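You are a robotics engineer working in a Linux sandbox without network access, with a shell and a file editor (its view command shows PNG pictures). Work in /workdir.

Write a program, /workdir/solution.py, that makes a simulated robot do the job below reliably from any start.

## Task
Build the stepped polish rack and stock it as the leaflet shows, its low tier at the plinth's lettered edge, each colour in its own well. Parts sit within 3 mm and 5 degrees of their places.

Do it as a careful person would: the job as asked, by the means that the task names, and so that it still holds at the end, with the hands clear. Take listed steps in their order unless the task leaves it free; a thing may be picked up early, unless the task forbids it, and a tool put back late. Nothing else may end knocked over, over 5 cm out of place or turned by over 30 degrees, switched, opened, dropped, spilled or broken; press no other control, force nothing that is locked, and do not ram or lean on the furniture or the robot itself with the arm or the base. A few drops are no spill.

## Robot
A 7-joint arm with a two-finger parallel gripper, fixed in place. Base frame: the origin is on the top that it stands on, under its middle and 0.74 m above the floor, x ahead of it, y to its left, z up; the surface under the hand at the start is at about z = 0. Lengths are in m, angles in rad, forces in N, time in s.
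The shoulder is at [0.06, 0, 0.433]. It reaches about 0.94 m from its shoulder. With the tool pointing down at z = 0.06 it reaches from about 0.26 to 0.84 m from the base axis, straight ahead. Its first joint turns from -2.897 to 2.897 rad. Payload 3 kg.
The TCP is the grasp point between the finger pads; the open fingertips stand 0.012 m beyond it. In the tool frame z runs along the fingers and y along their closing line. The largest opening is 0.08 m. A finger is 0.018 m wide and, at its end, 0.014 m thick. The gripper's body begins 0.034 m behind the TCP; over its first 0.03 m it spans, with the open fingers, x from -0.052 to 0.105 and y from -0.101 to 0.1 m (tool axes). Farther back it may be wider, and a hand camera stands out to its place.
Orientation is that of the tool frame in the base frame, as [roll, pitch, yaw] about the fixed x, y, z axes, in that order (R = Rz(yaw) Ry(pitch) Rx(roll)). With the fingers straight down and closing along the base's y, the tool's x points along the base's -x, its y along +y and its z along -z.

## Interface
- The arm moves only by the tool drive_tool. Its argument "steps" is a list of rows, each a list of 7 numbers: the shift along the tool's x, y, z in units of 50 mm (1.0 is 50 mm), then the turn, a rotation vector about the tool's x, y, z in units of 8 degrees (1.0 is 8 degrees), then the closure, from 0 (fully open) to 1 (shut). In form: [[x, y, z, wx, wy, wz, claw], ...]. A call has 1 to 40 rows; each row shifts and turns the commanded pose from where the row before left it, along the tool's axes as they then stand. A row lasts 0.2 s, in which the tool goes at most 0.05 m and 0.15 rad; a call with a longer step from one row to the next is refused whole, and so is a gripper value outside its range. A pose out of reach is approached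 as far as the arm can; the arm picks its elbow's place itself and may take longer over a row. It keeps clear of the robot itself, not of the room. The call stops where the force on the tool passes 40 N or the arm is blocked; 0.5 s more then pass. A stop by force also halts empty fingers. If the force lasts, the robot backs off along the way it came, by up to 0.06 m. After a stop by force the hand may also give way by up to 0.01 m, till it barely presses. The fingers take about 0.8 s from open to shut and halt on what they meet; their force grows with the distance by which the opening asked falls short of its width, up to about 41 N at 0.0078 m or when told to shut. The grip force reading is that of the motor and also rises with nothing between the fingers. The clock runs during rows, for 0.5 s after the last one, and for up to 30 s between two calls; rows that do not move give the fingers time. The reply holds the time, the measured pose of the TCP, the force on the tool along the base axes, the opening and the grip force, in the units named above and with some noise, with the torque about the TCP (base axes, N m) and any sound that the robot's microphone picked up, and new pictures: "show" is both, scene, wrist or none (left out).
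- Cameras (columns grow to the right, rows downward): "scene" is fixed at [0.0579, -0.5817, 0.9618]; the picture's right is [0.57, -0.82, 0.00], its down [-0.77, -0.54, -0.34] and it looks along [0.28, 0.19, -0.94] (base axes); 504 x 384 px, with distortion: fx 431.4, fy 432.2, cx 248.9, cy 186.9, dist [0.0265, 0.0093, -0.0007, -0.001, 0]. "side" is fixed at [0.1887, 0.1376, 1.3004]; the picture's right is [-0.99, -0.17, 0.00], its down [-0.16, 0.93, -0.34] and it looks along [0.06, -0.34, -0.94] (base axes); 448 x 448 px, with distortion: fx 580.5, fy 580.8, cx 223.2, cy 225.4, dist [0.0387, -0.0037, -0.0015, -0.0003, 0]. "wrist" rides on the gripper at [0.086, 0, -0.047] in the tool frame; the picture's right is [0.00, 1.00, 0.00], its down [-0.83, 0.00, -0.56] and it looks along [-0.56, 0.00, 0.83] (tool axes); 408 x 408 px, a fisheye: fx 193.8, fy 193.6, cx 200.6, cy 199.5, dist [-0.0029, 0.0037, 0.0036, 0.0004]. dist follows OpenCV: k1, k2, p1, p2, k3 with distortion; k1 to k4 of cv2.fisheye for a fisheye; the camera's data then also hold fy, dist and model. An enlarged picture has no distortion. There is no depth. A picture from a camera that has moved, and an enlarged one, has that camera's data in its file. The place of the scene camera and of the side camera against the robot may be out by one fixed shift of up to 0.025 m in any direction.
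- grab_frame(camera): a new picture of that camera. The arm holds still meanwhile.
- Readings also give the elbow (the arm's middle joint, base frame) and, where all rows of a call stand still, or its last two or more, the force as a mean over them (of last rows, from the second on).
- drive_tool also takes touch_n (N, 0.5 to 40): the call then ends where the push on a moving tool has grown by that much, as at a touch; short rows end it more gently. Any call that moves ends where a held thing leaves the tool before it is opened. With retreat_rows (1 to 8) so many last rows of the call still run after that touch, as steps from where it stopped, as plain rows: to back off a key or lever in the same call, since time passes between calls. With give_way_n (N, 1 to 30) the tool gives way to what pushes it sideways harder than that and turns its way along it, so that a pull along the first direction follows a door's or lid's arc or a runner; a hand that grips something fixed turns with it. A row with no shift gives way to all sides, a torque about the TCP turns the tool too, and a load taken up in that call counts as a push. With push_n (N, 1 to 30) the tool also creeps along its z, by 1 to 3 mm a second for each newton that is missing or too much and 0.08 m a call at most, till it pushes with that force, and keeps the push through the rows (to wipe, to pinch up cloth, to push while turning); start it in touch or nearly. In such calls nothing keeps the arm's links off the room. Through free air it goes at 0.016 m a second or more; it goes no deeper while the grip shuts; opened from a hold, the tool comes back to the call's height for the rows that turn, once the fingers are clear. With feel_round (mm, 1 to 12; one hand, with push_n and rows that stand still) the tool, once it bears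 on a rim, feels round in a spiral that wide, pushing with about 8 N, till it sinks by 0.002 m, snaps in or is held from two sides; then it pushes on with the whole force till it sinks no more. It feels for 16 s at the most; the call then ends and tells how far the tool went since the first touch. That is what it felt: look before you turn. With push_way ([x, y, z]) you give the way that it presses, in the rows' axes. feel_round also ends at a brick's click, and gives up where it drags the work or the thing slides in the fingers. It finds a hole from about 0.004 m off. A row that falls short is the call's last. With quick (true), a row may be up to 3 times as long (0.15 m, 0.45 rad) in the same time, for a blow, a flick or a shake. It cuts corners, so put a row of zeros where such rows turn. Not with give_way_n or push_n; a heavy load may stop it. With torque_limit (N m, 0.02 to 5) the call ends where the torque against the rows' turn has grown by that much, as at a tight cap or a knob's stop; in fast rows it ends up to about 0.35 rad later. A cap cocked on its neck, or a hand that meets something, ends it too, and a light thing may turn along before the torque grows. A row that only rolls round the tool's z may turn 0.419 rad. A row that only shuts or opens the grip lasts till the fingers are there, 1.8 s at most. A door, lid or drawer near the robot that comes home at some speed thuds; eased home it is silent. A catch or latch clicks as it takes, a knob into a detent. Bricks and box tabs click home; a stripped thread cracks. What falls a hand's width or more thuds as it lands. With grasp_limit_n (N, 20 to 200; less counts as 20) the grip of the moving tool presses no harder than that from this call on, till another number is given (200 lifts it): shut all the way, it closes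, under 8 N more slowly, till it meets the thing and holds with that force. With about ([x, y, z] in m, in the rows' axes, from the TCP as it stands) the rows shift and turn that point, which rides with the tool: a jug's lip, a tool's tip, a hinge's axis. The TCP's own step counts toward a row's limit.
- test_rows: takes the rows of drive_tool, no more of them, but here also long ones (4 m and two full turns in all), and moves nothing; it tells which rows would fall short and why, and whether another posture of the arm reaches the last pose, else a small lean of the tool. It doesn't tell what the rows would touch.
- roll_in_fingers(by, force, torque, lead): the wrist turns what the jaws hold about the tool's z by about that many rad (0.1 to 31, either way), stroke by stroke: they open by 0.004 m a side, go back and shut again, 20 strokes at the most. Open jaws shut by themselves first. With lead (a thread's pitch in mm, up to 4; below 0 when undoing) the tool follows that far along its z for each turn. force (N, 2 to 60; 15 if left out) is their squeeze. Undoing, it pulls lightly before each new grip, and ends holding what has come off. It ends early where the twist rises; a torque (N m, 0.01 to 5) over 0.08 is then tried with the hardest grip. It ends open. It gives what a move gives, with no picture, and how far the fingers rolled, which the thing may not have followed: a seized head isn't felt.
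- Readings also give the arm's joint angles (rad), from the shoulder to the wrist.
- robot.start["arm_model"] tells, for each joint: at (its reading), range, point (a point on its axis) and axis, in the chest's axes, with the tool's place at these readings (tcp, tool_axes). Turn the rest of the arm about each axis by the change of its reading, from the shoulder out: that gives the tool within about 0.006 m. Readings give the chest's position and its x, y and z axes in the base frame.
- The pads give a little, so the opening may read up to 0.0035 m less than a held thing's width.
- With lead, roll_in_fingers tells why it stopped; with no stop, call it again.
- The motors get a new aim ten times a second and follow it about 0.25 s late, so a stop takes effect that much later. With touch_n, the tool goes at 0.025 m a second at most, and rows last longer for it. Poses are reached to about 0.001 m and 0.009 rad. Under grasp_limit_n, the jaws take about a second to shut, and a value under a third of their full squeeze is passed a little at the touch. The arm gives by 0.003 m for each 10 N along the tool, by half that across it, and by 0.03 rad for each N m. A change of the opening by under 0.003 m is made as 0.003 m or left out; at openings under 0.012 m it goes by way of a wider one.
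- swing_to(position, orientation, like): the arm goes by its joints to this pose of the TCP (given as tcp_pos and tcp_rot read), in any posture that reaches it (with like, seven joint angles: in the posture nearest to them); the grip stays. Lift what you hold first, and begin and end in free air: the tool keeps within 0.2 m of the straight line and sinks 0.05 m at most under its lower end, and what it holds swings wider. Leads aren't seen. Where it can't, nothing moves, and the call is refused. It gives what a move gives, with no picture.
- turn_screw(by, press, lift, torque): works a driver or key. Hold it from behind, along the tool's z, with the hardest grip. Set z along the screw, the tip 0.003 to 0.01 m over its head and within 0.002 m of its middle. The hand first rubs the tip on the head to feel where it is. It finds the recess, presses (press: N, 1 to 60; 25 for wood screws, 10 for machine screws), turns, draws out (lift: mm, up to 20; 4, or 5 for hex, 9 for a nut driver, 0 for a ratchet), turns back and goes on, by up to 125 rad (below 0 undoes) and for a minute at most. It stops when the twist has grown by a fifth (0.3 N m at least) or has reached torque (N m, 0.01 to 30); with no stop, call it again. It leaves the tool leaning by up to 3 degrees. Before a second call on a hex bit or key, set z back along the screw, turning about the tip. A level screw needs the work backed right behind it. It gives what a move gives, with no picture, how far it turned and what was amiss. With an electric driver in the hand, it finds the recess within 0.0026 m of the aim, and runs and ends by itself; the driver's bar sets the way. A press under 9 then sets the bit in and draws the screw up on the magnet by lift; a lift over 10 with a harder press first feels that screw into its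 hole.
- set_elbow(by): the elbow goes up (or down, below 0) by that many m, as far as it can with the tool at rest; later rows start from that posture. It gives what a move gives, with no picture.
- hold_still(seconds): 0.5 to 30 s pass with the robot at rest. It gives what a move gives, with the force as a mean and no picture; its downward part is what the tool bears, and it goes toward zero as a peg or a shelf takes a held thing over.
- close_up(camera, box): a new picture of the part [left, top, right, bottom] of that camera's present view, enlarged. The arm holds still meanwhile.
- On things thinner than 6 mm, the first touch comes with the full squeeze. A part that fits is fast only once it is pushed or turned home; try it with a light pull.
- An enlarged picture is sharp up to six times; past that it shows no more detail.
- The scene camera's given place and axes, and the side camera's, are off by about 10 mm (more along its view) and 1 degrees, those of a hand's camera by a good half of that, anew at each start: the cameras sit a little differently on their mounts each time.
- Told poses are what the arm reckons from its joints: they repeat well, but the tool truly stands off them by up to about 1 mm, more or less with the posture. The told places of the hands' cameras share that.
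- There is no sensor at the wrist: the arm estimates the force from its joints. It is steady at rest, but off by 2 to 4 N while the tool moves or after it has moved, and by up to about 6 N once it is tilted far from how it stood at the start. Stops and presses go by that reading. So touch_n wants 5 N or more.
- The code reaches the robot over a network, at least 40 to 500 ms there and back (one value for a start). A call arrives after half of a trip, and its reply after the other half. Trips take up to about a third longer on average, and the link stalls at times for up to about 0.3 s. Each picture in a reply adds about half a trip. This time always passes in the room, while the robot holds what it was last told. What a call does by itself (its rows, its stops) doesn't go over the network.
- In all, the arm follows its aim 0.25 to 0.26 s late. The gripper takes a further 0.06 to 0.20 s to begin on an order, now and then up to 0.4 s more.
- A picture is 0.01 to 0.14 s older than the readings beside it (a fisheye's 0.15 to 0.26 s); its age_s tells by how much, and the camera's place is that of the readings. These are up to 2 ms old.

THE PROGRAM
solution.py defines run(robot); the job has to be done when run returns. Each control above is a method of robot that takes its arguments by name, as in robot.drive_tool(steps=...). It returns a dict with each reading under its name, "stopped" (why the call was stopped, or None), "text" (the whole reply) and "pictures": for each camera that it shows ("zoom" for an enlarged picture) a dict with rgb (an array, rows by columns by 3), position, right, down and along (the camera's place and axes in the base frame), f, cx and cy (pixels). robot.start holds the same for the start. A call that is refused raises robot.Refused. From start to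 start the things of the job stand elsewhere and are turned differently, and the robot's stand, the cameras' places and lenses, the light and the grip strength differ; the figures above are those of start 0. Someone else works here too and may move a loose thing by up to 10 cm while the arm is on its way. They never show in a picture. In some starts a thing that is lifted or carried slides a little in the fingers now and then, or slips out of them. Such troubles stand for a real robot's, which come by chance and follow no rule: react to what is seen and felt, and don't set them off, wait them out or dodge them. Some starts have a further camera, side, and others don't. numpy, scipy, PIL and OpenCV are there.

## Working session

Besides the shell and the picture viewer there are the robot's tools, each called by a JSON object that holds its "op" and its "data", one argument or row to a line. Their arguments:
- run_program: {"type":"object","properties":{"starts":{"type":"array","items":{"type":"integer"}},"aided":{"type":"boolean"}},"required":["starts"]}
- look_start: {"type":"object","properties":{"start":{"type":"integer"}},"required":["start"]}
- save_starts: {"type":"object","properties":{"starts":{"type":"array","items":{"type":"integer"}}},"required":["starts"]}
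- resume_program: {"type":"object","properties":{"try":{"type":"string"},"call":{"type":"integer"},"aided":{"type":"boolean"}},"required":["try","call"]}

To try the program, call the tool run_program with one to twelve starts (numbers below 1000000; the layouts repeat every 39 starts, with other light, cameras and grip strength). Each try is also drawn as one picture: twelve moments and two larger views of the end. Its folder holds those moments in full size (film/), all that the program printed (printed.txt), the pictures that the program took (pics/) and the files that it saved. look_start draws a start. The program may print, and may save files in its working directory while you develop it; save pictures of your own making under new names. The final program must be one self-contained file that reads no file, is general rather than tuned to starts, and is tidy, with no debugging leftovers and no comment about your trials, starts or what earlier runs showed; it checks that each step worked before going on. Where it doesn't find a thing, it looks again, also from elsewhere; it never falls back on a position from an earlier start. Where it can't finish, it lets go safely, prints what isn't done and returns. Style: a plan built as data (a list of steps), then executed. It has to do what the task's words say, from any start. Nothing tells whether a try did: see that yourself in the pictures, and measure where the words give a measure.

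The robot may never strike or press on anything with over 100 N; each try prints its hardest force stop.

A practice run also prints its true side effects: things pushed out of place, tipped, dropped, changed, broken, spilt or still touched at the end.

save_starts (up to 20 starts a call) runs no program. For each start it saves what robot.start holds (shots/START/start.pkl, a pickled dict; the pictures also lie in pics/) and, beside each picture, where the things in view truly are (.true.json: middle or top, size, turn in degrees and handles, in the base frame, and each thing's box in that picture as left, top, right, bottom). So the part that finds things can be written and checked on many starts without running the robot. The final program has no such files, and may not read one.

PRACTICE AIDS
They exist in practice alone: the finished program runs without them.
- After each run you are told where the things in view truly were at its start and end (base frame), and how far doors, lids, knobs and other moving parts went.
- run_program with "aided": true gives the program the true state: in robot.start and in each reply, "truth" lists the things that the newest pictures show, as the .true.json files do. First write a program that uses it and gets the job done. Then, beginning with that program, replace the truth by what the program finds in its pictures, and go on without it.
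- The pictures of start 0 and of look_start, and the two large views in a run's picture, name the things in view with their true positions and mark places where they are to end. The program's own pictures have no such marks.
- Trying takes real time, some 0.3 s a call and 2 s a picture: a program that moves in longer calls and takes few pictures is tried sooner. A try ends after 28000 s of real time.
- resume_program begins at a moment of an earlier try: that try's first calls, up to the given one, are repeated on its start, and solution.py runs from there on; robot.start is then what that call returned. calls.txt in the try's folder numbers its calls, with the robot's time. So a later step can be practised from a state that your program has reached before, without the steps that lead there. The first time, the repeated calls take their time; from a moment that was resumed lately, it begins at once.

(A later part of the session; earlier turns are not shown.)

View /workdir/view/a.png

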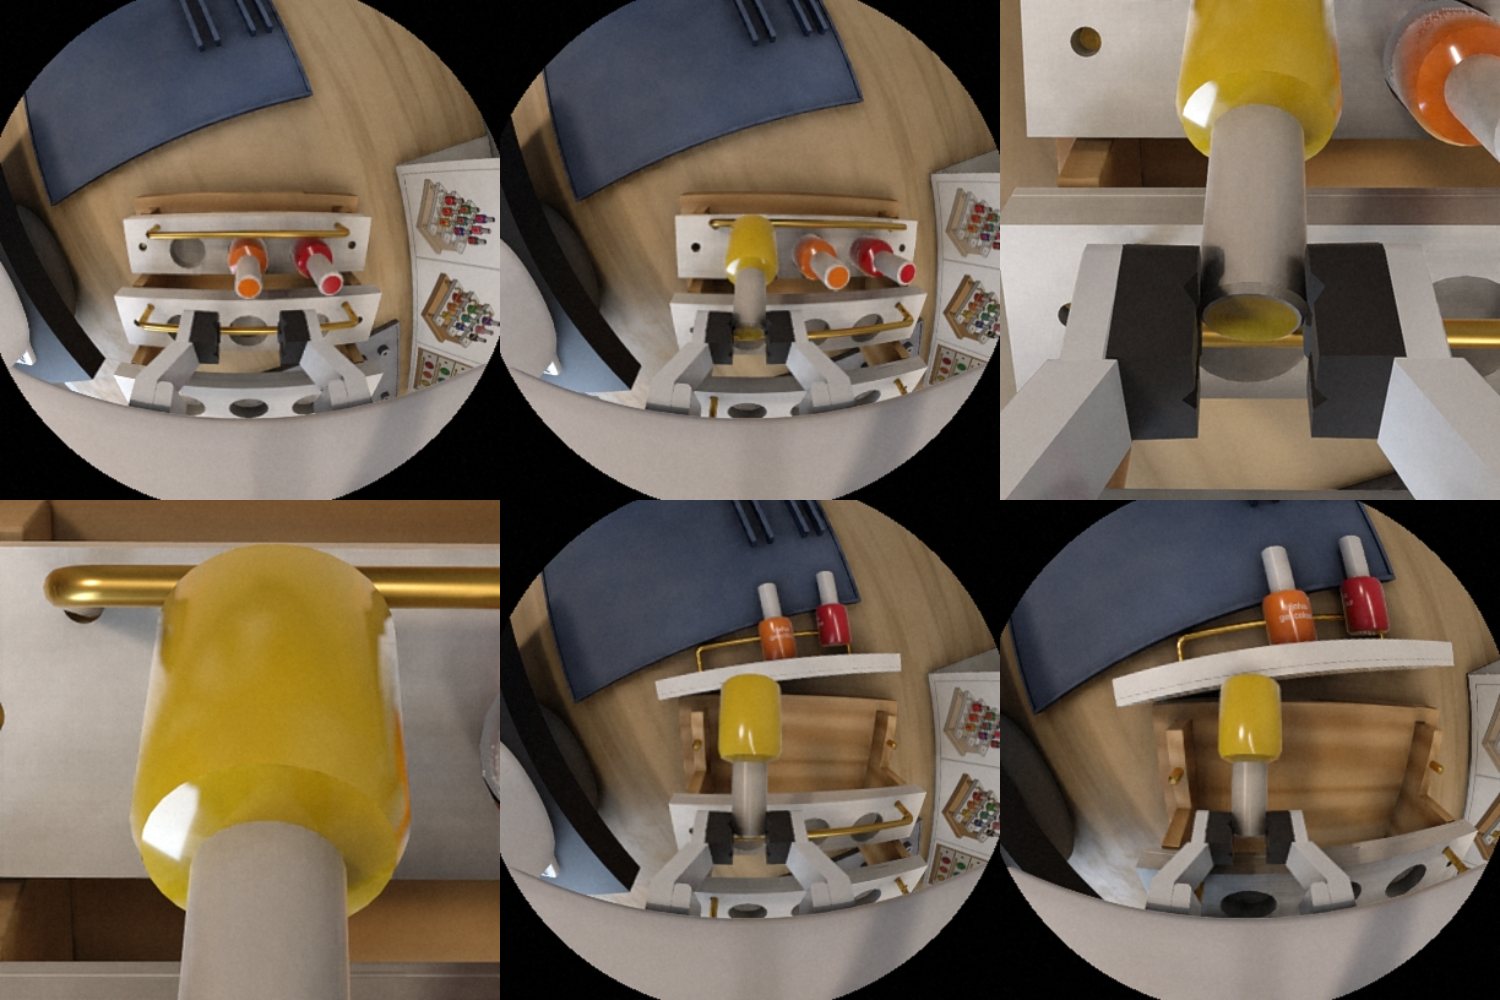

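```bash
cd /workdir && cat > dev/t78.py <<'E'
import re,glob,numpy as np
out=[]
for f in sorted(glob.glob('/workdir/runs/0[23]*/log.txt')):
    kind=None; first=False
    for l in open(f):
        if l.startswith('  take'): kind=l.split()[3]; first=True
        m=re.match(r'   grip slid \[(.*)\] w (\S+) sup (\S+)',l)
        if m and first:
            v=np.array(m.group(1).split(),float); first=False
            if np.abs(v[:3]).max()>4.6 or np.abs(v[3:]).max()>60 or float(m.group(3))<.5: print(f.split('/')[3],kind,np.round(v[:3],1),np.round(v[3:]/17.45,1),m.group(3))
E
python3 dev/t78.py | tail -70; grep -n -E "slid|PRINT|take" runs/031_start101/log.txt | cut -c1-150 | head -70
```

```text
020_start3 tier [ 0.5  0.  -1. ] [ 0.  -3.6  0.1] 0.82
020_start3 tier [ 0.3 -0.  -7.1] [-0.1 -0.1 -0. ] 0.92
020_start3 bottle [ -0.2  -0.1 -17.2] [-0.4  0.1 -0. ] 0.84
020_start45 side [  4.9  -0.  -13.3] [-0.  -1.  -0.1] 0.81
020_start9 side [ 3.3 -0.  -3.4] [ 0. -4. -0.] 0.76
022_start14 side [ 1.6 -0.  -5.8] [ 0.  -1.9 -0. ] 0.75
023_start84 rail [ 6.4 -0.4 -5. ] [-1.2  1.7 -2.8] 0.89
023_start84 rail [ 5.4 -0.1 -2. ] [ 0.1 -0.9 -1.5] 0.85
023_start84 rail [ 0.3 -0.   1. ] [ 1.6 -7.9  0.8] 0.91
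024_start123 rail [ 1.2  0.4 -0.9] [ 3.5  0.1 -0.2] 0.93
024_start41 rail [ 1.2  0.6 -4.8] [ 3.  0. -0.] 0.91
024_start43 rail [ 1.1 -0.5 -1.2] [-3.9 -0.2 -0.1] 0.91
024_start44 tier [-0.5 -0.  -5.6] [-0.  0.  0.] 0.98
024_start44 rail [ 1.6 -0.5 -1.1] [-5.5  0.  -0.1] 0.83
024_start44 rail [ 2.4  1.4 -3.5] [17.3  6.4  8.2] 0.83
024_start44 rail [-1.3 -0.7 -3. ] [-6.1  3.5 -0.2] 0.79
024_start44 rail [ 1.4  0.4 -0.2] [ 3.8 -0.3 -0. ] 0.89
025_start44 rail [-0.3 -0.3 -1.3] [-4.5 -0.2 -0. ] 0.85
025_start44 rail [ 1.   0.1 -1.3] [ 3.9 -0.7 -0. ] 0.94
026_start43 rail [ 0.  -0.2  0.8] [10.4 -2.8  2.3] 0.74
026_start43 rail [ 0.9  0.6 -1.8] [16.8 -0.   4. ] 0.96
026_start43 rail [ 0.3  0.2 -0.1] [ 6.1  0.  -0.2] 0.95
026_start43 rail [0.2 0.2 0.5] [ 4.2 -0.  -0. ] 0.93
026_start43 rail [ 0.3  0.1 -2. ] [3.9 3.  0.7] 0.52
026_start43 rail [ 2.5 -0.2 -9.1] [-5.8  0.3 -1.5] 0.82
027_start129 bottle [-5.3 -0.   3. ] [-0.  -0.2  0. ] 0.71
027_start129 bottle [-0.4 -0.  -9.6] [-0.1  0.3 -0. ] 0.84
027_start82 rail [ 2.4 -0.8 -4.7] [-4.2 -0.6 -0.1] 0.94
027_start82 rail [ 2.1  0.1 -0.9] [ 6.5 -0.1 -0.2] 0.89
028_start108 rail [ 5.6 -0.1 -1.7] [-3.  -0.6 -0.4] 0.93
028_start119 rail [ 1.6  0.6 -1. ] [ 5.3 -0.2  0.1] 0.91
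028_start122 tier [ 1.5 -0.  -2.8] [ -0.  -10.8  -0.3] 0.74
028_start122 tier [-0.6 -0.  -1.2] [-0.3  3.5  0.1] 0.93
028_start122 rail [-1.1 -0.3  2.1] [-4.7  0.7 -0.1] 0.85
028_start47 rail [ 1.8 -0.5 -0.8] [-4.1  0.2 -0. ] 0.89
030_start119 rail [ 1.9 -0.4 -0.5] [9.4 0.1 0.1] 0.92
030_start119 bottle [ -1.1  -0.  -21.5] [-0.   0.7 -0. ] 0.90
030_start50 tier [ 0.7  0.  -1.3] [ 0.1 -4.4 -0.1] 0.87
030_start50 rail [ 2.   0.6 -1.3] [ 4.2 -0.2  0. ] 0.92
030_start50 rail [ 1.8  0.3 -9.2] [ 2.  -0.3  0. ] 0.93
030_start50 bottle [  4.8  -0.  -17.5] [-0.1  0.3 -0. ] 0.78
030_start52 bottle [  1.1  -0.1 -18.8] [-0.3  0.4  0. ] 0.92
030_start59 bottle [  5.5   0.  -10.6] [0.1 0.1 0.1] 0.85
030_start85 tier [-1.4 -0.  -5. ] [-0.1 -0.2 -0. ] 0.99
030_start85 rail [-0.2  0.5 -0.5] [ 4.5 -0.1  0. ] 0.90
030_start85 rail [ 1.5 -0.4 -0.2] [ 9.   0.2 -0. ] 0.90
030_start85 bottle [ -0.8  -0.1 -10.4] [-0.4  0.6 -0. ] 0.96
030_start85 bottle [ -0.8  -0.  -17.4] [-0.   0.2  0. ] 0.80
031_start100 rail [ 2.4  0.6 -1.5] [ 4.3 -0.2 -0.1] 0.93
031_start101 bottle [-4.3 -0.   3.7] [0.3 0.6 0.1] 0.32
031_start103 rail [ 1.7  0.2 -0.2] [-4.1 -0.1 -0.1] 0.94
031_start96 rail [ 1.4  0.2 -0.4] [-3.9 -0.  -0.1] 0.92
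9:  take #20 t=116 side  [434.22 149.05  66.1 ] w 10 tool z [-0. -0. -1.] at [ 0. 34. 88.] cost 0.8 0.2 [ 0.49  0.22 -0.15  2.74  0.17  0.19  1.83]
25:   grip slid [  1.27   0.    -1.67   0.   -20.33   0.07] w 9.9 sup 0.82
39:  take #47 t=177 side  [384.5  153.05  66.13] w 10 tool z [-0. -0. -1.] at [ 0. 34. 88.] cost 0.4 3.4 [ 0.6   0.15 -0.19  2.87  0.22  0.13  1.85]
53:   grip slid [  1.05  -0.    -1.61   0.01 -15.8   -0.48] w 9.9 sup 0.84
69:  take #74 t=209 tier  [257.15 163.34  16.03] w 47 tool z [ 0.21  0.   -0.98] at [-2.49  0.   14.61] cost 1.8 0.2 [ 1.19  0.43 -0.23  2.93  0.43 -0
81:   grip slid [ 0.63 -0.   -3.93 -0.94 11.85  0.54] w 46.5 sup 0.88
93:  take #104 t=247 tier  [330.68 157.28  16.11] w 47 tool z [ 0.21  0.   -0.98] at [-2.49  0.   14.61] cost 2.2 0.3 [ 1.12  0.47 -0.36  2.79  0.35  
102:   grip slid [-0.56  0.    0.39 -2.3   0.12 -1.22] w 46.8 sup 0.90
114:  take #130 t=277 tier  [183.73 169.62  15.46] w 67 tool z [ 0.   -0.42 -0.91] at [-0.    9.07 20.5 ] cost 1.4 0.5 [-0.32  0.56  0.6   2.93 -0.81 
125:   grip slid [-0.1  -0.   -0.23 -1.33  3.67 -2.59] w 63.9 sup 0.84
129:  take #154 t=310 tier  [232.49 165.67  15.57] w 67 tool z [ 0.    0.14 -0.99] at [-0.    2.33 19.38] cost 1.5 2.3 [ 0.35  0.41  0.18  2.77 -2.33 
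139:   grip slid [ 0.31  0.    0.3  -3.81  6.56  2.4 ] w 63.9 sup 0.82
151:  take #181 t=342 rail  [ 417.66 -379.82   26.17] w 5 tool z [ 0.   -0.09 -1.  ] at [15.    0.65 41.97] cost 0.4 1.6 [-0.85  0.59  0.01  2.19 -0.1
181:   grip slid [ 1.4   0.48 -0.39 52.93 -1.43  0.73] w 4.3 sup 0.92
191:   grip slid [ 1.74  0.48 -0.38 61.67 -3.31 -0.27] w 4.3 sup 0.87
201:  take #216 t=380 rail  [ 382.47 -379.97   26.06] w 5 tool z [ 0. -0. -1.] at [15.  -0.  31.5] cost 1.2 1.1 [-0.82  0.54 -0.02  2.38  0.05  0.22  
231:   grip slid [  0.87  -0.    -2.49  -1.38 -16.69  -0.96] w 4.0 sup 0.94
240:   grip slid [  0.55   0.    -0.59   0.74 -15.87  -0.62] w 4.0 sup 0.94
255:  take #256 t=432 rail  [ 452.53 -379.86   26.47] w 5 tool z [ 0.   -0.09 -1.  ] at [30.   0.  34.5] cost 1.8 0.9 [-0.83  0.59  0.09  2.29  0.04  
275:   grip slid [ 1.45  0.02 -0.74 35.31 -3.06 -1.13] w 4.3 sup 0.83
290:  take #287 t=474 bottle red [  91.56 -368.46   34.09] w 15 tool z [ 0. -0. -1.] at [ 0.  0. 57.] cost 0.2 0.5 [-1.48  0.34 -0.    2.76  0.01  0.0
310:   grip slid [-0.29 -0.    0.7   1.14  8.77  0.43] w 14.3 sup 0.90
324:  take #314 t=514 bottle orange [ 324.65 -447.75   42.16] w 15 tool z [ 0.26 -0.   -0.97] at [ 0.  0. 57.] cost 0.4 1.4 [-1.08  0.53  0.03  2.25  
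344:PRINT orange bottle: the part slipped out of the fingers
386:  take #342 t=557 bottle orange [ 370.53 -426.55   21.86] w 15 tool z [-0.18 -0.86 -0.47] at [ 1.23  5.81 55.63] cost 1.7 0.5 [-0.79  0.66 -0.04  
398:PRINT orange bottle: there is no clear way for the arm
402:   grip slid [  0.66  -0.    -1.4   -0.35 -12.23  -0.64] w 13.9 sup 0.89
406:  take #367 t=619 bottle orange [330.01 157.8   42.46] w 15 tool z [ 0.26 -0.   -0.97] at [ 0.  0. 57.] cost 0.3 1.3 [ 0.6   0.25 -0.05  2.79  0.2
413:   grip slid [-3.31 -0.01  1.33  3.67 18.75  1.85] w 14.3 sup 0.89
421:   grip slid [-1.23 -0.   -0.33  2.79 -0.65  1.05] w 14.3 sup 0.94
432:  take #397 t=655 bottle yellow [ 255.57 -330.05   42.19] w 15 tool z [ 0.26 -0.   -0.97] at [ 0.  0. 57.] cost 0.4 2.9 [-0.93  0.34 -0.09  2.61  
502:   grip slid [-4.3  -0.03  3.67  5.26 10.85  1.37] w 13.9 sup 0.32
559:   grip slid [-6.23  0.    4.69 -0.12  4.31  0.03] w 13.9 sup 0.29
611:   grip slid [-7.67  0.    4.11 -0.65 -3.29  0.01] w 13.9 sup 0.36
661:   grip slid [-6.64  0.01  5.04 -1.07  4.65 -0.25] w 13.9 sup 0.33
714:   grip slid [-6.72  0.    3.99 -0.78  1.69 -0.06] w 13.9 sup 0.34
763:   grip slid [-6.04 -0.    4.38  0.58  3.38  0.08] w 13.9 sup 0.27
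809:   grip slid [-8.44  0.    2.66 -1.02  1.64 -0.16] w 13.9 sup 0.38
858:   grip slid [-7.18  0.    5.03 -0.54 16.22 -0.11] w 13.9 sup 0.30
912:   grip slid [-10.26  -0.    -9.61   0.03   7.11   0.13] w 13.9 sup 0.40
961:   grip slid [-15.28  -0.01 -15.06  -0.88 -18.66  -0.15] w 13.9 sup 0.38
970:PRINT yellow bottle: the part does not go in
972:PRINT the arm falls short (out of reach)
1021:   grip slid [-15.1   -0.02 -15.24  -2.24 -23.78  -0.76] w 13.9 sup 0.37
1024:  take #476 t=779 bottle yellow [330.01 157.8   42.46] w 15 tool z [ 0.5  -0.   -0.87] at [ 0.  0. 57.] cost 0.2 1.7 [ 0.43  0.28 -0.01  2.7   0.
1028:PRINT yellow bottle: the part is not where it was
1034:  take #491 t=798 bottle yellow [334.67 151.89  21.93] w 15 tool z [ 0.18 -0.86 -0.47] at [-1.23  5.81 55.63] cost 3.2 0.5 [-0.83  0.74  0.75  2.
1043:   grip slid [ 0.55  0.   -1.19  0.12 -0.12  0.23] w 13.9 sup 0.88
1047:  take #515 t=845 bottle yellow [330.01 157.8   42.46] w 15 tool z [ 0.5  -0.   -0.87] at [ 0.  0. 57.] cost 0.2 1.7 [0.45 0.31 0.   2.64 0.4  0.
1054:   grip slid [-0.28 -0.   -0.39 -1.44 -2.77 -0.83] w 14.3 sup 0.93
1061:   grip slid [-0.12 -0.   -0.54 -0.93 -5.45 -0.53] w 14.3 sup 0.91
1065:   grip slid [-0.31 -0.   -0.45 -1.7  -2.53 -0.98] w 14.3 sup 0.95
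1072:   grip slid [-0.1  -0.   -0.59 -0.84 -5.05 -0.48] w 14.3 sup 0.92
1076:   grip slid [-0.31 -0.   -0.44 -1.36 -2.5  -0.78] w 14.3 sup 0.94
1083:   grip slid [-0.1  -0.   -0.59 -0.77 -5.07 -0.44] w 14.3 sup 0.93
1087:   grip slid [-0.33 -0.   -0.42 -1.14 -2.45 -0.66] w 14.3 sup 0.95
1096:   grip slid [-0.22 -0.   -0.61 -0.83 -4.95 -0.47] w 14.3 sup 0.93
1101:   grip slid [-0.32 -0.   -0.45 -1.62 -2.46 -0.94] w 14.3 sup 0.95
1108:   grip slid [-0.11 -0.   -0.59 -0.49 -4.81 -0.28] w 14.3 sup 0.92
1112:   grip slid [-0.34 -0.   -0.45 -1.11 -2.44 -0.64] w 14.3 sup 0.94
1119:   grip slid [-0.1  -0.   -0.58 -0.57 -5.14 -0.33] w 14.3 sup 0.92
1123:   grip slid [-0.35 -0.   -0.41 -1.04 -2.2  -0.6 ] w 14.3 sup 0.94
1132:   grip slid [-0.1  -0.   -0.58 -0.52 -4.86 -0.3 ] w 14.3 sup 0.86
1136:   grip slid [-0.41 -0.   -0.36 -0.93 -2.06 -0.54] w 14.3 sup 0.95
1144:   grip slid [-0.18 -0.   -0.54 -0.48 -4.75 -0.28] w 14.3 sup 0.91
1149:   grip slid [-0.38 -0.   -0.4  -1.13 -1.99 -0.65] w 14.3 sup 0.93
1156:   grip slid [-0.12 -0.   -0.58 -0.58 -5.03 -0.33] w 14.3 sup 0.94
1160:   grip slid [-0.44 -0.   -0.34 -0.75 -1.76 -0.43] w 14.3 sup 0.94
1168:   grip slid [-0.2  -0.   -0.5  -0.45 -4.4  -0.26] w 14.3 sup 0.93
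1170:PRINT yellow bottle: the part does not go in
```

```bash
cd /workdir && cat src/b_shapes* | sed -n '95,253p'
```

```text
PIN_RADIUS, PIN_HEIGHT = 3 * MM, 12 * MM
TIER_X, TIER_Y, TIER_TOP = 100 * MM, 23.5 * MM, 15 * MM
LEG_X, LEG_Y, LEG_DEPTH = 70 * MM, -16 * MM, 11.5 * MM
WELL_X, WELL_Y, WELL_RADIUS, WELL_DEPTH = 47 * MM, 4 * MM, 14.6 * MM, 11 * MM
BAR_HEIGHT, BAR_RADIUS, BEND = 34.5 * MM, 2.4 * MM, 5 * MM
BOTTLE_RADIUS, CAP_RADIUS, CAP_FOOT, CAP_TOP = 14 * MM, 7.5 * MM, 37 * MM, 68.3 * MM
TRAY_FLOOR = 8 * MM
LEAFLET_HALF, LEAFLET_LENGTH, LEAFLET_SLOPE = 0.21, 0.31, 60 * DEG
ROLLS = [turn(EX * roll * DEG) for roll in range(0, 360, 15)]


def slab(x, y, z):
    return box((-x, x), (-y, y), z)


def circle(radius, z, count):
    return np.array([radius * heading(2 * math.pi * k / count) + z * EZ for k in range(count)])


def brass_clue(along, beyond):
    """Bits of brass at these places along x, with none beside them or at the places beyond."""
    shape = Shape("clue", [slab(max(along), MM, (-MM, MM))])
    shape.patch([x * EX for x in along], "glint", 1.0)
    shape.patch([(x, y, 0) for x in along for y in (-0.011, 0.011)], "glint", -0.6)
    shape.patch([x * EX for x in beyond], "glint", -0.3)
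    shape.leans = [turn(EY * slope * DEG) for slope in range(0, 78, 6)]
    return shape


def plinth_shape():
    shape = Shape("plinth", [slab(PLINTH_X, PLINTH_Y, (0, PLINTH_TOP))])
    shape.rectangle((-PLINTH_X, PLINTH_X), (-PLINTH_Y, PLINTH_Y), PLINTH_TOP, weight=0.5)
    for x in (-SIDE_X, SIDE_X):
        shape.rectangle((x - SLOT_X, x + SLOT_X), (-SLOT_Y, SLOT_Y), PLINTH_TOP, brighter=-1)
    return shape


def pin_foot(step):
    return np.array([0, (step - 1) * STEP_RUN, STEP_TOPS[step]])


def side_shape():
    back, eased = 1.5 * STEP_RUN, 0.7 * MM
    boards = [box((-SIDE_HALF, SIDE_HALF), ((k - 1.5) * STEP_RUN, back), (0, top)) for k, top in enumerate(STEP_TOPS)]
    pins = [slab(PIN_RADIUS, PIN_RADIUS, (0, PIN_HEIGHT)) + pin_foot(k) for k in range(3)]
    shape = Shape("side", boards + pins, boards)
    corners = [(-back, 0.012, -EY)]
    for k, top in enumerate(STEP_TOPS):
        corners += [((k - 1.5) * STEP_RUN, top, EZ), ((k - 0.5) * STEP_RUN, top, -EY if k < 2 else EY)]
        shape.tube(pin_foot(k) + EZ * MM, pin_foot(k) + EZ * 10 * MM, PIN_RADIUS, spacing=1.5 * MM, tinted=1)
        nose = np.array([0, (k - 1.5) * STEP_RUN, top])
        shape.bevel(nose - 4 * MM * EX, nose + 4 * MM * EX, EZ, -EY, eased, spacing=1.5 * MM)
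    corners.append((back, 0.004, EY))
    for (y0, z0, face), (y1, z1, _) in zip(corners, corners[1:]):
        for sign in (1, -1):
            start, end = np.array([[sign * SIDE_HALF, y0, z0], [sign * SIDE_HALF, y1, z1]])
            trim = 2 * MM * unit(end - start)
            shape.bevel(start + trim, end - trim, sign * EX, face, eased)
    for sign in (1, -1):
        start, end = np.array([[sign * SIDE_HALF, y, 0] for y in (0.002 - back, back - 0.002)])
        shape.bevel(start, end, sign * EX, -EZ, eased, spacing=4 * MM, weight=0.6)
    crest = np.array([0, back, STEP_TOPS[2]])
    shape.bevel(crest - 4 * MM * EX, crest + 4 * MM * EX, EZ, EY, eased, spacing=1.5 * MM)
    shape.patch([pin_foot(k) + y * EY for k in range(3) for y in (-0.017, 0.017)], "wood", 0.4)
    shape.patch([(0, y, 0.01) for y in (-0.068, -0.05, 0.05, 0.068)], "wood", 0.3)
    shape.patch([(x, y, 0.01) for x in (-0.014, 0.014) for y in (-0.085, -0.06, 0.085)], "wood", -0.4)
    shape.falls = [shape.lowered(turn(EY * angle * DEG)) for angle in (90, -90)]
    rise = pin_foot(2) - pin_foot(1)
    pin_row = level(*pin_foot(1) + PIN_HEIGHT / 2 * EZ, math.pi / 2) @ turn(-EY * math.atan2(rise[2], rise[1]))
    shape.clue = brass_clue(np.array([-1, 0, 1]) * np.linalg.norm(rise), (-0.045, -0.018, 0.018, 0.045))
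    shape.settings = [turn(EZ * end) @ roll @ inverse(pin_row) for end in (0, math.pi) for roll in ROLLS]
    shape.holder = Shape("jaws", [slab(0.01, 0.05, (0, 0.015))])
    return shape


def tier_shape():
    shape = Shape("tier", [slab(TIER_X, TIER_Y, (0, TIER_TOP))])
    shape.rectangle((-TIER_X, TIER_X), (-TIER_Y, TIER_Y), TIER_TOP, brighter=1)
    for sign in (1, -1):
        shape.ring((sign * SIDE_X, 0, TIER_TOP), 3.5 * MM, 16, brighter=-1)
        shape.ring((sign * LEG_X, LEG_Y, TIER_TOP), 2.9 * MM, 16, brighter=-1)
    for x in (-WELL_X, 0, WELL_X):
        shape.ring((x, WELL_Y, TIER_TOP), WELL_RADIUS, 32, brighter=-1)
    shape.rectangle((-TIER_X, TIER_X), (-TIER_Y, TIER_Y), 0, spacing=4 * MM, weight=0.3)
    for x in (-SIDE_X, SIDE_X):
        shape.ring((x, 0, 0), 3.5 * MM, 16, brighter=-1, weight=0.3)
    shape.falls = [shape.lowered(turn(EX * angle * DEG)) for angle in (180, 90, -90)]
    shape.leans = [turn(EY * slope * DEG) @ roll for slope in range(0, 55, 9) for roll in ROLLS[::2]]
    shape.settings = [np.eye(4), turn(EZ * math.pi)] + [shift(z=TIER_TOP) @ turn(axis * math.pi) for axis in (EX, EY)]
    return shape


def rail_shape(tubes=1.0):
    """Seen along its plane a rail is told by its ends alone, so from close by its tubes weigh little."""
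    bar = slab(LEG_X + BAR_RADIUS, BAR_RADIUS, (BAR_HEIGHT - BAR_RADIUS, BAR_HEIGHT + BAR_RADIUS))
    legs = [slab(BAR_RADIUS, BAR_RADIUS, (0, BAR_HEIGHT)) + x * EX for x in (-LEG_X, LEG_X)]
    core = 0.9 * BAR_RADIUS
    cores = [slab(LEG_X - BEND, core, (BAR_HEIGHT - core, BAR_HEIGHT + core))]
    cores += [slab(core, core, (3 * MM, BAR_HEIGHT - BEND)) + x * EX for x in (-LEG_X, LEG_X)]
    shape = Shape("rail", [bar] + legs, cores)
    shape.tube((7 * MM - LEG_X, 0, BAR_HEIGHT), (LEG_X - 7 * MM, 0, BAR_HEIGHT), BAR_RADIUS, tinted=1, weight=tubes)
    for x in (-LEG_X, LEG_X):
        shape.tube((x, 0, 12 * MM), (x, 0, 28 * MM), BAR_RADIUS, spacing=1.5 * MM, tinted=1, weight=tubes)
        shape.tube((x, 0, 2 * MM), (x, 0, 12 * MM), BAR_RADIUS, spacing=1.5 * MM, tinted=1, weight=0.7 * tubes)
        shape.knob((x, 0, MM), -EZ, BAR_RADIUS, 8, 1.1, tinted=1)
        for angle in np.arange(5, 90, 20) * DEG:
            spoke = np.array([np.sign(x) * math.cos(angle), 0, math.sin(angle)])
            shape.knob((x - np.sign(x) * BEND, 0, BAR_HEIGHT - BEND) + BEND * spoke, spoke, BAR_RADIUS, 5, 0.2, tinted=1, weight=1.5)
    along = np.linspace(4 * MM - LEG_X, LEG_X - 4 * MM, 12)
    shape.patch([(x, 0, BAR_HEIGHT) for x in along], "brass", 1.0)
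    shape.patch([(x, y, BAR_HEIGHT) for x in along[1::2] for y in (-0.009, 0.009)], "brass", -1.0)
    for reach, weight in ((-2 * MM, 0.2), (7 * MM, -0.2)):
        shape.patch([(sign * (LEG_X + reach), 0, BAR_HEIGHT) for sign in (1, -1)], "brass", weight)
    shape.clue = brass_clue(np.linspace(2 * MM - LEG_X, LEG_X - 2 * MM, 16), (-LEG_X - 0.008, LEG_X + 0.008))
    shape.settings = [roll @ shift(z=-BAR_HEIGHT) for roll in ROLLS]
    shape.holder = Shape("bushings", [slab(0.0075, 0.0075, (0, 0.012)) + x * EX for x in (-LEG_X, LEG_X)])
    for x in (-LEG_X, LEG_X):
        shape.holder.ring((x, 0, 0.0124), 2.9 * MM, 16, brighter=-1)
        shape.holder.ring((x, 0, 0.0124), 7.7 * MM, 24, weight=0.3)
    return shape


def bottle_shape():
    def boxes(x, y, shoulder):
        return [slab(x * BOTTLE_RADIUS, y * BOTTLE_RADIUS, (0, shoulder)), slab(x * CAP_RADIUS, y * CAP_RADIUS, (CAP_FOOT, CAP_TOP))]

    cores = [core for x, y in ((0.72, 0.72), (0.94, 0.4), (0.4, 0.94)) for core in boxes(x, y, 0.032)]
    shape = Shape("bottle", boxes(0.95, 0.95, CAP_FOOT), cores)
    shape.tube((0, 0, 4 * MM), (0, 0, 30 * MM), BOTTLE_RADIUS + 0.1 * MM, spacing=1.5 * MM)
    shape.tube((0, 0, CAP_FOOT + 2 * MM), (0, 0, CAP_TOP - 2 * MM), CAP_RADIUS, spacing=1.5 * MM)
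    shape.ring((0, 0, CAP_TOP), 6 * MM, 24)
    shape.ring((0, 0, CAP_FOOT), CAP_RADIUS, 32, outer=True)
    shape.ring((0, 0, 34.7 * MM), 12.5 * MM, 32, outer=True, weight=0.5)
    shape.ring((0, 0, 1.6 * MM), BOTTLE_RADIUS, 40, outer=True)
    shape.patch(np.vstack([circle(0.010, 0.01, 6), circle(0.010, 0.03, 6)]), "polish", 1.0)
    shape.patch(np.vstack([circle(0.022, 0.01, 8), circle(0.022, 0.03, 8)]), "polish", -1.0)
    shape.patch(np.vstack([circle(0.005, 0.05, 4), circle(0.005, 0.058, 4)]), "white", 0.25)
    shape.corners = np.vstack([circle(BOTTLE_RADIUS, 0, 24), circle(BOTTLE_RADIUS, 0.031, 24), circle(CAP_RADIUS, CAP_TOP, 24)])
    shape.rests.append(shape.lowered(turn(EX * 90 * DEG)))
    shape.leans = [turn(EX * roll * DEG) for roll in range(0, 181, 18)]
    return shape


def leaflet_shape():
    half, length = LEAFLET_HALF, LEAFLET_LENGTH
    shape = Shape("leaflet", [box((-half, half), (0, length), (-0.01, 0))])
    shape.line((-half, 0, 0), (half, 0, 0), 4 * MM, bright=EY)
    for sign in (1, -1):
        shape.line((sign * half, 0, 0), (sign * half, 0.6 * length, 0), 6 * MM, bright=-sign * EX)
    across = np.linspace(0.008 - half, half - 0.008, 8)
    shape.patch([(x, y, 0) for x in across for y in (0.008, 0.12)], "white", 0.4)
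    shape.patch([(x, -0.016, 0) for x in across] + [(x, 0.01, 0) for x in across[[0, -1]] * 1.12], "white", -0.4)
    shape.corners = shape.corners * (1, 1, 0)
    shape.rests = [turn(EX * LEAFLET_SLOPE)]
    return shape


PLINTH, SIDE, TIER, RAIL, BOTTLE = plinth_shape(), side_shape(), tier_shape(), rail_shape(), bottle_shape()
LEAFLET, RAIL.close = leaflet_shape(), rail_shape(0.1)
```

```bash
cd /workdir && cat src/h_bench*
```

```text
# ---------------------------------------------------------------- what is known of the work place

# For each shape: how many there are, the least score in a sweep and the least support of a fit.
STOCK = {PLINTH: (1, 0.4, 0.7), LEAFLET: (1, 0.3, 0.7), TIER: (3, 0.55, 0.62), SIDE: (2, 0.65, 0.5), RAIL: (3, 0.85, 0.33),
         BOTTLE: (1, 0.5, 0.45)}
UNSEEN = Body(Shape("unseen", [slab(1, 1, (0, 0.15))]), np.eye(4))
SORTS = [(shape, "") for shape in STOCK if shape is not BOTTLE] + [(BOTTLE, colour) for row in COLOURS for colour in row]


class Bench:
    """The things that have been seen: loose ones, the one in hand, and by name those that make up the rack."""

    def __init__(self):
        self.loose, self.held, self.built = [], None, {}
        self.fixtures, self.vacated, self.balks, self.phantoms, self.ghosts = [], [], [], [], []
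        self.last_seen = {}
        self.rack_lost, self.shaken, self.leeway = False, False, 0.04
        self.white = np.full(3, 170.0)
        self.ground = [np.array([0.39, 0.0, 0.0])]

    @property
    def bodies(self):
        return self.loose + list(self.built.values())

    def all_of(self, shape, colour=""):
        return [b for b in self.bodies + [self.held] if b and b.shape is shape and b.colour == colour]

    def missing(self):
        return [sort for sort in SORTS if len(self.all_of(*sort)) < STOCK[sort[0]][0]]

    def room(self, *without):
        self.ghosts = [b for b in self.ghosts if (b.shape, b.colour) in self.missing()]
        return Room([b for b in self.bodies + self.fixtures + self.ghosts if b not in without], self.ground, self.balks)

    def lose(self, body, lingers=True):
        """Forgets where a thing is. Till it is found again the arm keeps off its last place, if it may linger there."""
        self.last_seen[body.shape, body.colour] = body.place
        self.ghosts = [b for b in self.ghosts if (b.shape, b.colour) in self.missing()] + [replace(body)] * lingers
        self.loose = [b for b in self.loose if b is not body]
        self.built = {name: b for name, b in self.built.items() if b is not body}

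    def doubt(self, body):
        """Forgets a thing that may have been an illusion, and goes back to the place that led to it.
        Till something has been moved, the same is not believed a third time."""
        self.phantoms.append(body)
        self.lose(body)
        if body.lead is not None:
            self.last_seen[body.shape, body.colour] = body.lead

    def keep_landmarks(self):
        """Forgets all but the plinth and the tiers, to find it afresh; meanwhile the arm keeps off the leaflet."""
        for leaflet in self.all_of(LEAFLET):
            self.lose(leaflet)
        self.loose = [b for b in self.loose if b.shape in (PLINTH, TIER)]

    def pick_up(self, part):
        self.loose.remove(part)
        self.held, self.phantoms = part, []
        self.fixtures += part.holders
        if part.pose[2, 2] > 0.99 and not part.astray:
            self.vacated.append(Body(part.shape, part.pose))

    # ---- the rack

    def seat(self, step):
        """Where a step's part belongs, going by its hosts."""
        targets = np.array([carry(self.built[host].pose, point) for host, point, _ in step.mates])
        own = np.array([point for _, _, point in step.mates])
        yaw = yaw_of(self.built[step.hosts[0]].pose)
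        if len(own) > 1:
            yaw = math.atan2(*(targets[1] - targets[0])[1::-1]) - math.atan2(*(own[1] - own[0])[1::-1])
        return level(*targets.mean(0), yaw) @ shift(*-own.mean(0))

    def seated(self, step, views):
        """The step's part if the views show it in its seat, where it may lean within its play; or None."""
        seat, kind = self.seat(step), step.kind
        mouth = shift(z=kind.depth / 2)
        scene = [b for b in self.bodies if b is not self.built.get(step.name)]
        tried = [Body(kind.shape, seat @ mouth @ turn(EX * lean * DEG) @ inverse(mouth), step.colour) for lean in kind.wobble]
        for body in tried:
            fit([Freedom([body], body.pose @ mouth, spread((1, 0.8, 0.7), (2.5, 1.5, 1)))], views, scene, (3, 2, 1.5, 1, 0.7))
        part = max(tried, key=lambda body: body.support)
        off = np.linalg.norm(offset(seat @ mouth, part.pose @ mouth)[:3] * (1, 1, 0.6))
        say("   seated?", step.name, offset(seat, part.pose) * 1000, "%.2f %.0f" % (part.support, part.evidence))
        there = part.support > (0.55 if kind is RAILS else 0.38 if step.colour else 0.45) and off < 2.5 * MM and part.lean < (4 + max(kind.wobble)) * DEG
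        return part if there and (not step.colour or colour_share(part, views, scene, self.white) > 0.1) else None

    def half_seated(self, step, views):
        """Bodies that the views may show caught on their way into the seat, by one end or by both."""
        seat, kind = self.seat(step), step.kind
        slopes = circle(kind.depth / 2 / kind.shape.corners[:, :2].max(), 0, 4)
        catches = [shift(z=kind.depth)] + [shift(z=kind.depth / 2) @ turn(slope) for slope in slopes]
        bodies = [Body(kind.shape, seat @ catch, step.colour, astray=True) for catch in catches]
        views = [view.unexplained(self.bodies) for view in views]
        for body in bodies:
            fit([upright(body, 3, 4)], views, self.bodies, (5, 4, 2.5, 1.5, 1))
        return bodies

    def place_rack(self, pose):
        for name, body in self.built.items():
            body.pose = level(*pose[:2, 3], 0, yaw_of(pose)) @ shift(*HOMES[name])

    def fit_rack(self, views, leeway, reaches):
        """Fits the rack as one piece; tells what share of its edges then show, or one half if too few should."""
        plinth, rack = self.built["plinth"], [b for b in self.built.values() if b.shape in (PLINTH, SIDE, TIER)]
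        self.place_rack(plinth.pose)
        freedom = Freedom(rack, plinth.pose, spread((leeway, leeway, 0.6), (0.03, 0.03, leeway / 3)))
        fit([freedom], views, self.bodies, reaches)
        for name, body in self.built.items():
            body.pose = plinth.pose @ shift(*HOMES[name])
        return (10 + sum(b.support * b.evidence for b in rack)) / (20 + sum(b.evidence for b in rack))

    def measure_rack(self, views, hosts=(), part=None):
        """Finds the rack near its known place, past a part in front of it, and the hosts within their play;
        notes if it is not there."""
        views = [view.screened(part.pose, part.shape) if part else view for view in views]
        before = self.built["plinth"].pose
        share = self.fit_rack(views, 1, (2.5, 1.5, 1))
        if share < 0.65:
            near = self.built["plinth"].pose
            wider = self.fit_rack(views, 5, (8, 6, 4, 2.5, 1.5, 1))
            if wider > max(share + 0.1, 0.55):
                share = wider
            else:
                self.place_rack(near)
        say("   rack share %.2f of %.0f" % (share, sum(b.evidence for b in self.built.values() if b.shape in (PLINTH, SIDE, TIER))))
        self.rack_lost = share < 0.45
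        if self.rack_lost:
            self.place_rack(before)
        elif hosts:
            fit([upright(self.built[name], (0.5, 0.5, 0.2), (0.1, 0.1, 0.3)) for name in hosts], views, self.bodies, (1.5, 1, 0.7, 0.7))

    def find_rack(self, views):
        """Looks for the rack, as far as it is built, all round its last place."""
        self.measure_rack(views)
        if self.rack_lost:
            before = self.built["plinth"].pose
            whole = Shape("rack", [solid + HOMES[name] for name, b in self.built.items() for solid in b.shape.screens])
            for name, body in self.built.items():
                whole.include(body.shape, HOMES[name])
            for pose, _ in Chart(wide(views), before[:3, 3], 0.2, self.white).sweep(whole, np.eye(4), "", 4):
                self.place_rack(min((pose @ end for end in spins(2)), key=lambda pose: gap(before, pose)[1]))
                self.measure_rack(views)
                if not self.rack_lost:
                    self.ground += list(carry(self.built["plinth"].pose, PLINTH.corners))
                    return
            self.place_rack(before)

    # ---- loose things

    def settle(self, shape, colour, pose, views):
        """The body that fits the views best near a pose, on the top or on a tray."""
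        scene = [b for b in self.bodies if np.linalg.norm(b.place - pose[:3, 3]) < 0.3]
        strays = {RAIL: (0, -6, 6), LEAFLET: (0, -7, 7, -14, 14)}.get(shape, (0,))
        ends = spins(2) if shape is TIER else [shift(stray * MM) for stray in strays]
        floors = [TRAY_FLOOR] if shape is RAIL and pose[2, 2] > 0.9 else [0, TRAY_FLOOR]
        tried = [Body(shape, shape.lowered(pose, floor) @ end, colour) for floor in floors for end in ends]
        for body in tried:
            fit([upright(body, (4, 4, 0.3), (0.05, 0.05, 3))], views, scene + body.holders, (5, 4, 2.5, 1.5, 1))
        return max(tried, key=lambda body: body.support)

    def refitted(self, part, shape, views, reaches):
        """A copy of a loose part, fitted afresh to the views."""
        scene = [b for b in self.bodies if b is not part] + part.holders
        floors = [0, TRAY_FLOOR] if part.shape is BOTTLE and not part.views else [part.shape.underside(part.pose)]
        tilt = 2 if part.astray and part.shape is RAIL else 0.1
        leeway = (4, 3) if part.views else ((4, 4, 0.5), (tilt, tilt, 3))
        strays = (0, -0.006, 0.006, -0.012, 0.012) if shape is RAIL.close else (0,)
        tried = [Body(shape, shape.lowered(part.pose, floor) @ shift(stray), part.colour) for floor in floors for stray in strays]
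        for body in tried:
            fit([upright(body, *leeway)], views + list(part.views), scene, reaches)
            body.pose = shape.lowered(body.pose, max(0, shape.underside(body.pose)))
            judge(body, views, scene + [body])
        return max(tried, key=lambda body: body.support - 10 * np.linalg.norm((body.place - part.place)[:2]))

    def confirm(self, part, views):
        """Fits a part to near views; tells whether it is there, and forgets it if not."""
        body = self.refitted(part, part.shape.close if part.lean < 0.5 else part.shape, views, (6, 4, 2.5, 1.5, 1, 0.7))
        others = [b for b in self.bodies if b is not part]
        there = body.support > 0.4 and (not part.colour or colour_share(body, views, others, self.white) > 0.1)
        say("   confirm", (body.place - part.place) * 1000, "%.2f" % body.support, part.colour and "%.2f" % colour_share(body, views, others, self.white))
        if there:
            part.pose = body.pose
        else:
            self.doubt(part)
        return there

    def review(self, views, but=None):
        """Checks the loose things near the camera and forgets those that the views show to be gone."""
        for part in [b for b in self.loose if b.shape is not LEAFLET and b is not but]:
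            if any(np.linalg.norm((part.place - view.pose[:3, 3])[:2]) < 0.2 for view in views):
                body = self.refitted(part, part.shape, views, (4, 2.5, 1.5))
                say("   review", part.shape.name, part.colour, (body.place - part.place) * 1000, "%.2f %.0f" % (body.support, body.evidence))
                if body.support < 0.25 and body.evidence > 0.3 * len(part.shape.samples):
                    self.lose(part)

    def admit(self, body, views, least_support):
        """Takes a body for a missing thing, if it is a good likeness and nothing else is known to be there."""
        disproved = sum(b.shape is body.shape and np.linalg.norm(b.place - body.place) < 0.008 for b in self.phantoms) > 1
        averted = body.shape is LEAFLET and unit(body.pose[:2, 1]) @ body.pose[:2, 3] < 0.3
        if (body.support > least_support and (body.shape, body.colour) in self.missing() and not disproved and not averted
                and not overlap(body, self.bodies) and (not body.colour or colour_share(body, views, self.bodies, self.white) > 0.15)):
            body.lead = self.last_seen.get((body.shape, body.colour))
            self.loose.append(body)

    def discover(self, views, centre, reach, sure=0.0):
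        """Adds the missing things that the views show resting in their usual way within reach of a centre."""
        sorts = self.missing()
        if self.built:
            views = [view.unexplained(self.bodies) for view in views]
        chart = Chart(wide(views), centre, reach, self.white, 0.27 if (LEAFLET, "") in sorts else 0.14)
        for shape, colour in sorts:
            count, least_score, least_support = STOCK[shape]
            found = [(score, self.settle(shape, colour, pose, views)) for rest in shape.rests
                     for pose, score in chart.sweep(shape, rest, colour, count + 1) if score > 0.75 * least_score]
            for score, body in sorted(found, key=lambda pair: -pair[0] - pair[1].support):
                if body.evidence > 0.25 * len(shape.samples):
                    self.admit(body, views, max(least_support + max(0, least_score - score), sure))

    def rummage(self, views, centre, reach, sort):
        """Bodies of a sort that the views may show within reach of a centre, however they lie or lean; the likeliest first."""
        (shape, colour), clue = sort, sort[0].clue
        scene = [b for b in self.bodies if np.linalg.norm((b.place - centre)[:2]) < reach + 0.15]
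        solids = Solids([(b.pose, b.shape.screens) for b in scene])
        top = max([0.06] + [carry(b.pose, b.shape.corners)[:, 2].max() + 0.02 for b in scene if b.shape in (TIER, SIDE)])
        views = [view.unexplained(scene) for view in views]
        chart = Chart(wide(views), centre, reach, self.white, 0.11, scene)
        guesses = [guess for lean in clue.leans for floor in np.arange(-0.004, top, 0.012 if clue is shape else 0.008)
                   for guess in chart.sweep(clue, clue.lowered(lean @ shift(*-clue.middle), floor), colour, 2)]

        def plausible(body, leeway):
            depth = min(shape.underside(body.pose), solids.gap_to(Solids([(np.eye(4), shape.screens)]), body.pose))
            return -leeway < depth < 0.016 + leeway and not overlap(body, scene)

        bodies, begun = [], []
        for pose, score in sorted(guesses, key=lambda guess: -guess[1]):
            ends = carry(pose, clue.corners)
            if len(bodies) > 160 or any(np.linalg.norm(ends - other, axis=1).max() < 0.012 for other in begun):
                continue
            begun.append(ends)
            for body in (Body(shape, pose @ setting, colour, astray=True) for setting in shape.settings):
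                if plausible(body, 0.012):
                    fit([upright(body, 5, 8)], views, scene, (6, 5, 4, 2.5, 1.5, 1))
                    bodies.append(body)
                    body.rank, body.score = len(begun), score  # DEV
        return sorted((body for body in bodies if plausible(body, 0.005)), key=lambda body: -body.merit)

    def add_landmarks(self, view):
        """Adds the plinth and the tiers that one view shows, however far off the camera's told pose is."""
        chart = Chart([view], view.pose[:3, 3], 0.42, self.white)
        for shape, floor in ((PLINTH, 0), (TIER, TRAY_FLOOR)):
            count, least_score, least_support = STOCK[shape]
            for pose, score in chart.sweep(shape, np.eye(4), "", count):
                body = Body(shape, shift(z=floor) @ pose)
                if score > least_score and (shape, "") in self.missing() and not overlap(body, self.bodies):
                    trial = Body(shape, body.pose)
                    fit([upright(trial, (10, 10, 12), (1, 1, 3))], [view], (), (6, 4, 2.5, 1.5, 1))
                    if trial.support > least_support:
                        self.loose.append(body)

    def calibrate(self, views, mount, reaches):
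        """Finds how the camera sits on the hand from the plinth and the tiers, and what white looks like."""
        marks = [b for b in self.bodies if b.shape in (PLINTH, TIER)]
        for body in marks:
            body.pose = level(*body.pose[:2, 3], 0 if body.shape is PLINTH else TRAY_FLOOR, yaw_of(body.pose))
        fit([upright(b, (20, 20, 0.3 if b.shape is PLINTH else 2), (0.05, 0.05, 5)) for b in marks], views, self.bodies, reaches, mount)
        spots = [carry(b.pose, (x, y, TIER_TOP)) for b in self.all_of(TIER) for x in (-0.07, -0.0235, 0.0235, 0.07) for y in (-0.006, 0.006)]
        if spots:
            shown = [view.colours(view.pixels(np.array(spots)))[view.sees(np.array(spots), self.bodies)] for view in views]
            self.white = np.median(np.vstack(shown + [self.white]), 0)
```

```bash
cd /workdir && cat > dev/t79.py <<'E'
import re,glob,numpy as np,collections
D=collections.defaultdict(list); G=collections.defaultdict(list)
for f in sorted(glob.glob('/workdir/runs/02[4-9]*/log.txt')+glob.glob('/workdir/runs/03*/log.txt')):
    kind=None; L=open(f).read().split('\n')
    for i,l in enumerate(L):
        if l.startswith('  take'): kind=l.split()[3]
        m=re.match(r'   grip slid \[(.*)\] w (\S+) sup (\S+)',l)
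        if m: G[kind].append((float(m.group(3)),f.split('/')[3]))
        m=re.match(r'   fit measure_rack #(\d+): (.*)',l)
        if m and any(x.startswith('   grip slid') for x in L[i-5:i]):
            for part in m.group(2).split('|'):
                D[kind].append((float(part.split()[-1]),f.split('/')[3],m.group(1),part.split()[0]))
for k in D:
    v=sorted(D[k]); print(k,len(v),np.percentile([x[0] for x in v],[1,5,25,50]),[x for x in v if '101' not in x[1]][:7])
for k in G:
    v=sorted(G[k]); print('grip',k,len(v),np.percentile([x[0] for x in v],[1,5,25,50]),[x for x in v if '101' not in x[1]][:7])
E
python3 dev/t79.py; sed -n '503,508p' runs/031_start101/log.txt | cut -c1-200
```

```text
side 85 [0.8768 0.92   0.98   0.99  ] [(0.86, '024_start41', '52', 'plinth'), (0.88, '024_start41', '64', 'plinth'), (0.9, '031_start97', '66', 'plinth'), (0.91, '030_start119', '44', 'plinth'), (0.92, '027_start82', '76', 'plinth'), (0.92, '028_start119', '36', 'plinth'), (0.92, '030_start119', '37', 'plinth')]
tier 192 [0.    0.    0.15  0.775] [(0.0, '024_start123', '180', 'side'), (0.0, '024_start123', '180', 'side'), (0.0, '024_start123', '192', 'side'), (0.0, '024_start123', '192', 'side'), (0.0, '024_start141', '180', 'side'), (0.0, '024_start141', '180', 'side'), (0.0, '024_start141', '192', 'side')]
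rail 173 [0.7116 0.78   0.91   0.96  ] [(0.68, '024_start43', '307', 'tier'), (0.69, '026_start43', '138', 'tier'), (0.72, '026_start43', '122', 'tier'), (0.73, '024_start41', '317', 'tier'), (0.73, '026_start43', '146', 'tier'), (0.75, '027_start129', '231', 'tier'), (0.76, '031_start103', '203', 'tier')]
bottle 257 [0.05 0.07 0.69 0.81] [(0.53, '024_start123', '452', 'tier'), (0.53, '024_start43', '599', 'tier'), (0.59, '024_start141', '386', 'tier'), (0.59, '027_start82', '520', 'tier'), (0.61, '028_start108', '535', 'tier'), (0.62, '028_start47', '372', 'tier'), (0.62, '030_start50', '465', 'tier')]
grip side 97 [0.7  0.73 0.79 0.83] [(0.7, '028_start119'), (0.7, '028_start55'), (0.71, '028_start55'), (0.71, '031_start97'), (0.73, '028_start55'), (0.73, '031_start97'), (0.74, '028_start55')]
grip tier 113 [0.6912 0.802  0.9    0.94  ] [(0.62, '027_start129'), (0.69, '031_start100'), (0.7, '031_start93'), (0.72, '031_start93'), (0.74, '028_start122'), (0.79, '030_start52'), (0.81, '030_start59')]
grip rail 270 [0.2476 0.45   0.83   0.88  ] [(0.0, '026_start43'), (0.18, '026_start43'), (0.22, '024_start44'), (0.26, '026_start43'), (0.29, '026_start43'), (0.32, '026_start43'), (0.41, '026_start43')]
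grip bottle 306 [0.3205 0.69   0.83   0.88  ] [(0.6, '028_start108'), (0.65, '024_start41'), (0.67, '024_start123'), (0.67, '024_start41'), (0.69, '024_start123'), (0.69, '024_start43'), (0.71, '024_start41')]
   fit fit_rack #418: plinth [ 0.5 -0.1  0.8  0.2  0.2  1.2] 0.74 0.63 0.43 0.16 0.97 0.90 
   fit fit_rack #418: plinth [-0.  -0.1  0.9  0.2  0.2  1.2] 0.73 0.50 0.42 0.17 0.96 0.87 
   rack share 0.53 of 813
   fit measure_rack #418: tier [-0.6 -0.5  0.1  0.1  0.4  4.9] 0.22 
   #419 off goal by 2.0 mm 0.010 rad [ 0.71 -0.82  1.73] [-0.09  0.25 -0.04  2.88  1.75  0.28  0.08]
   #420 drive_tool t=689 F=[0.6, 0.7, 0.3] w=0.0139 stopped in row 5: the force on the tool changed by as much as was asked; the com at [0.2937, -0.0624, 0.1046] []
```

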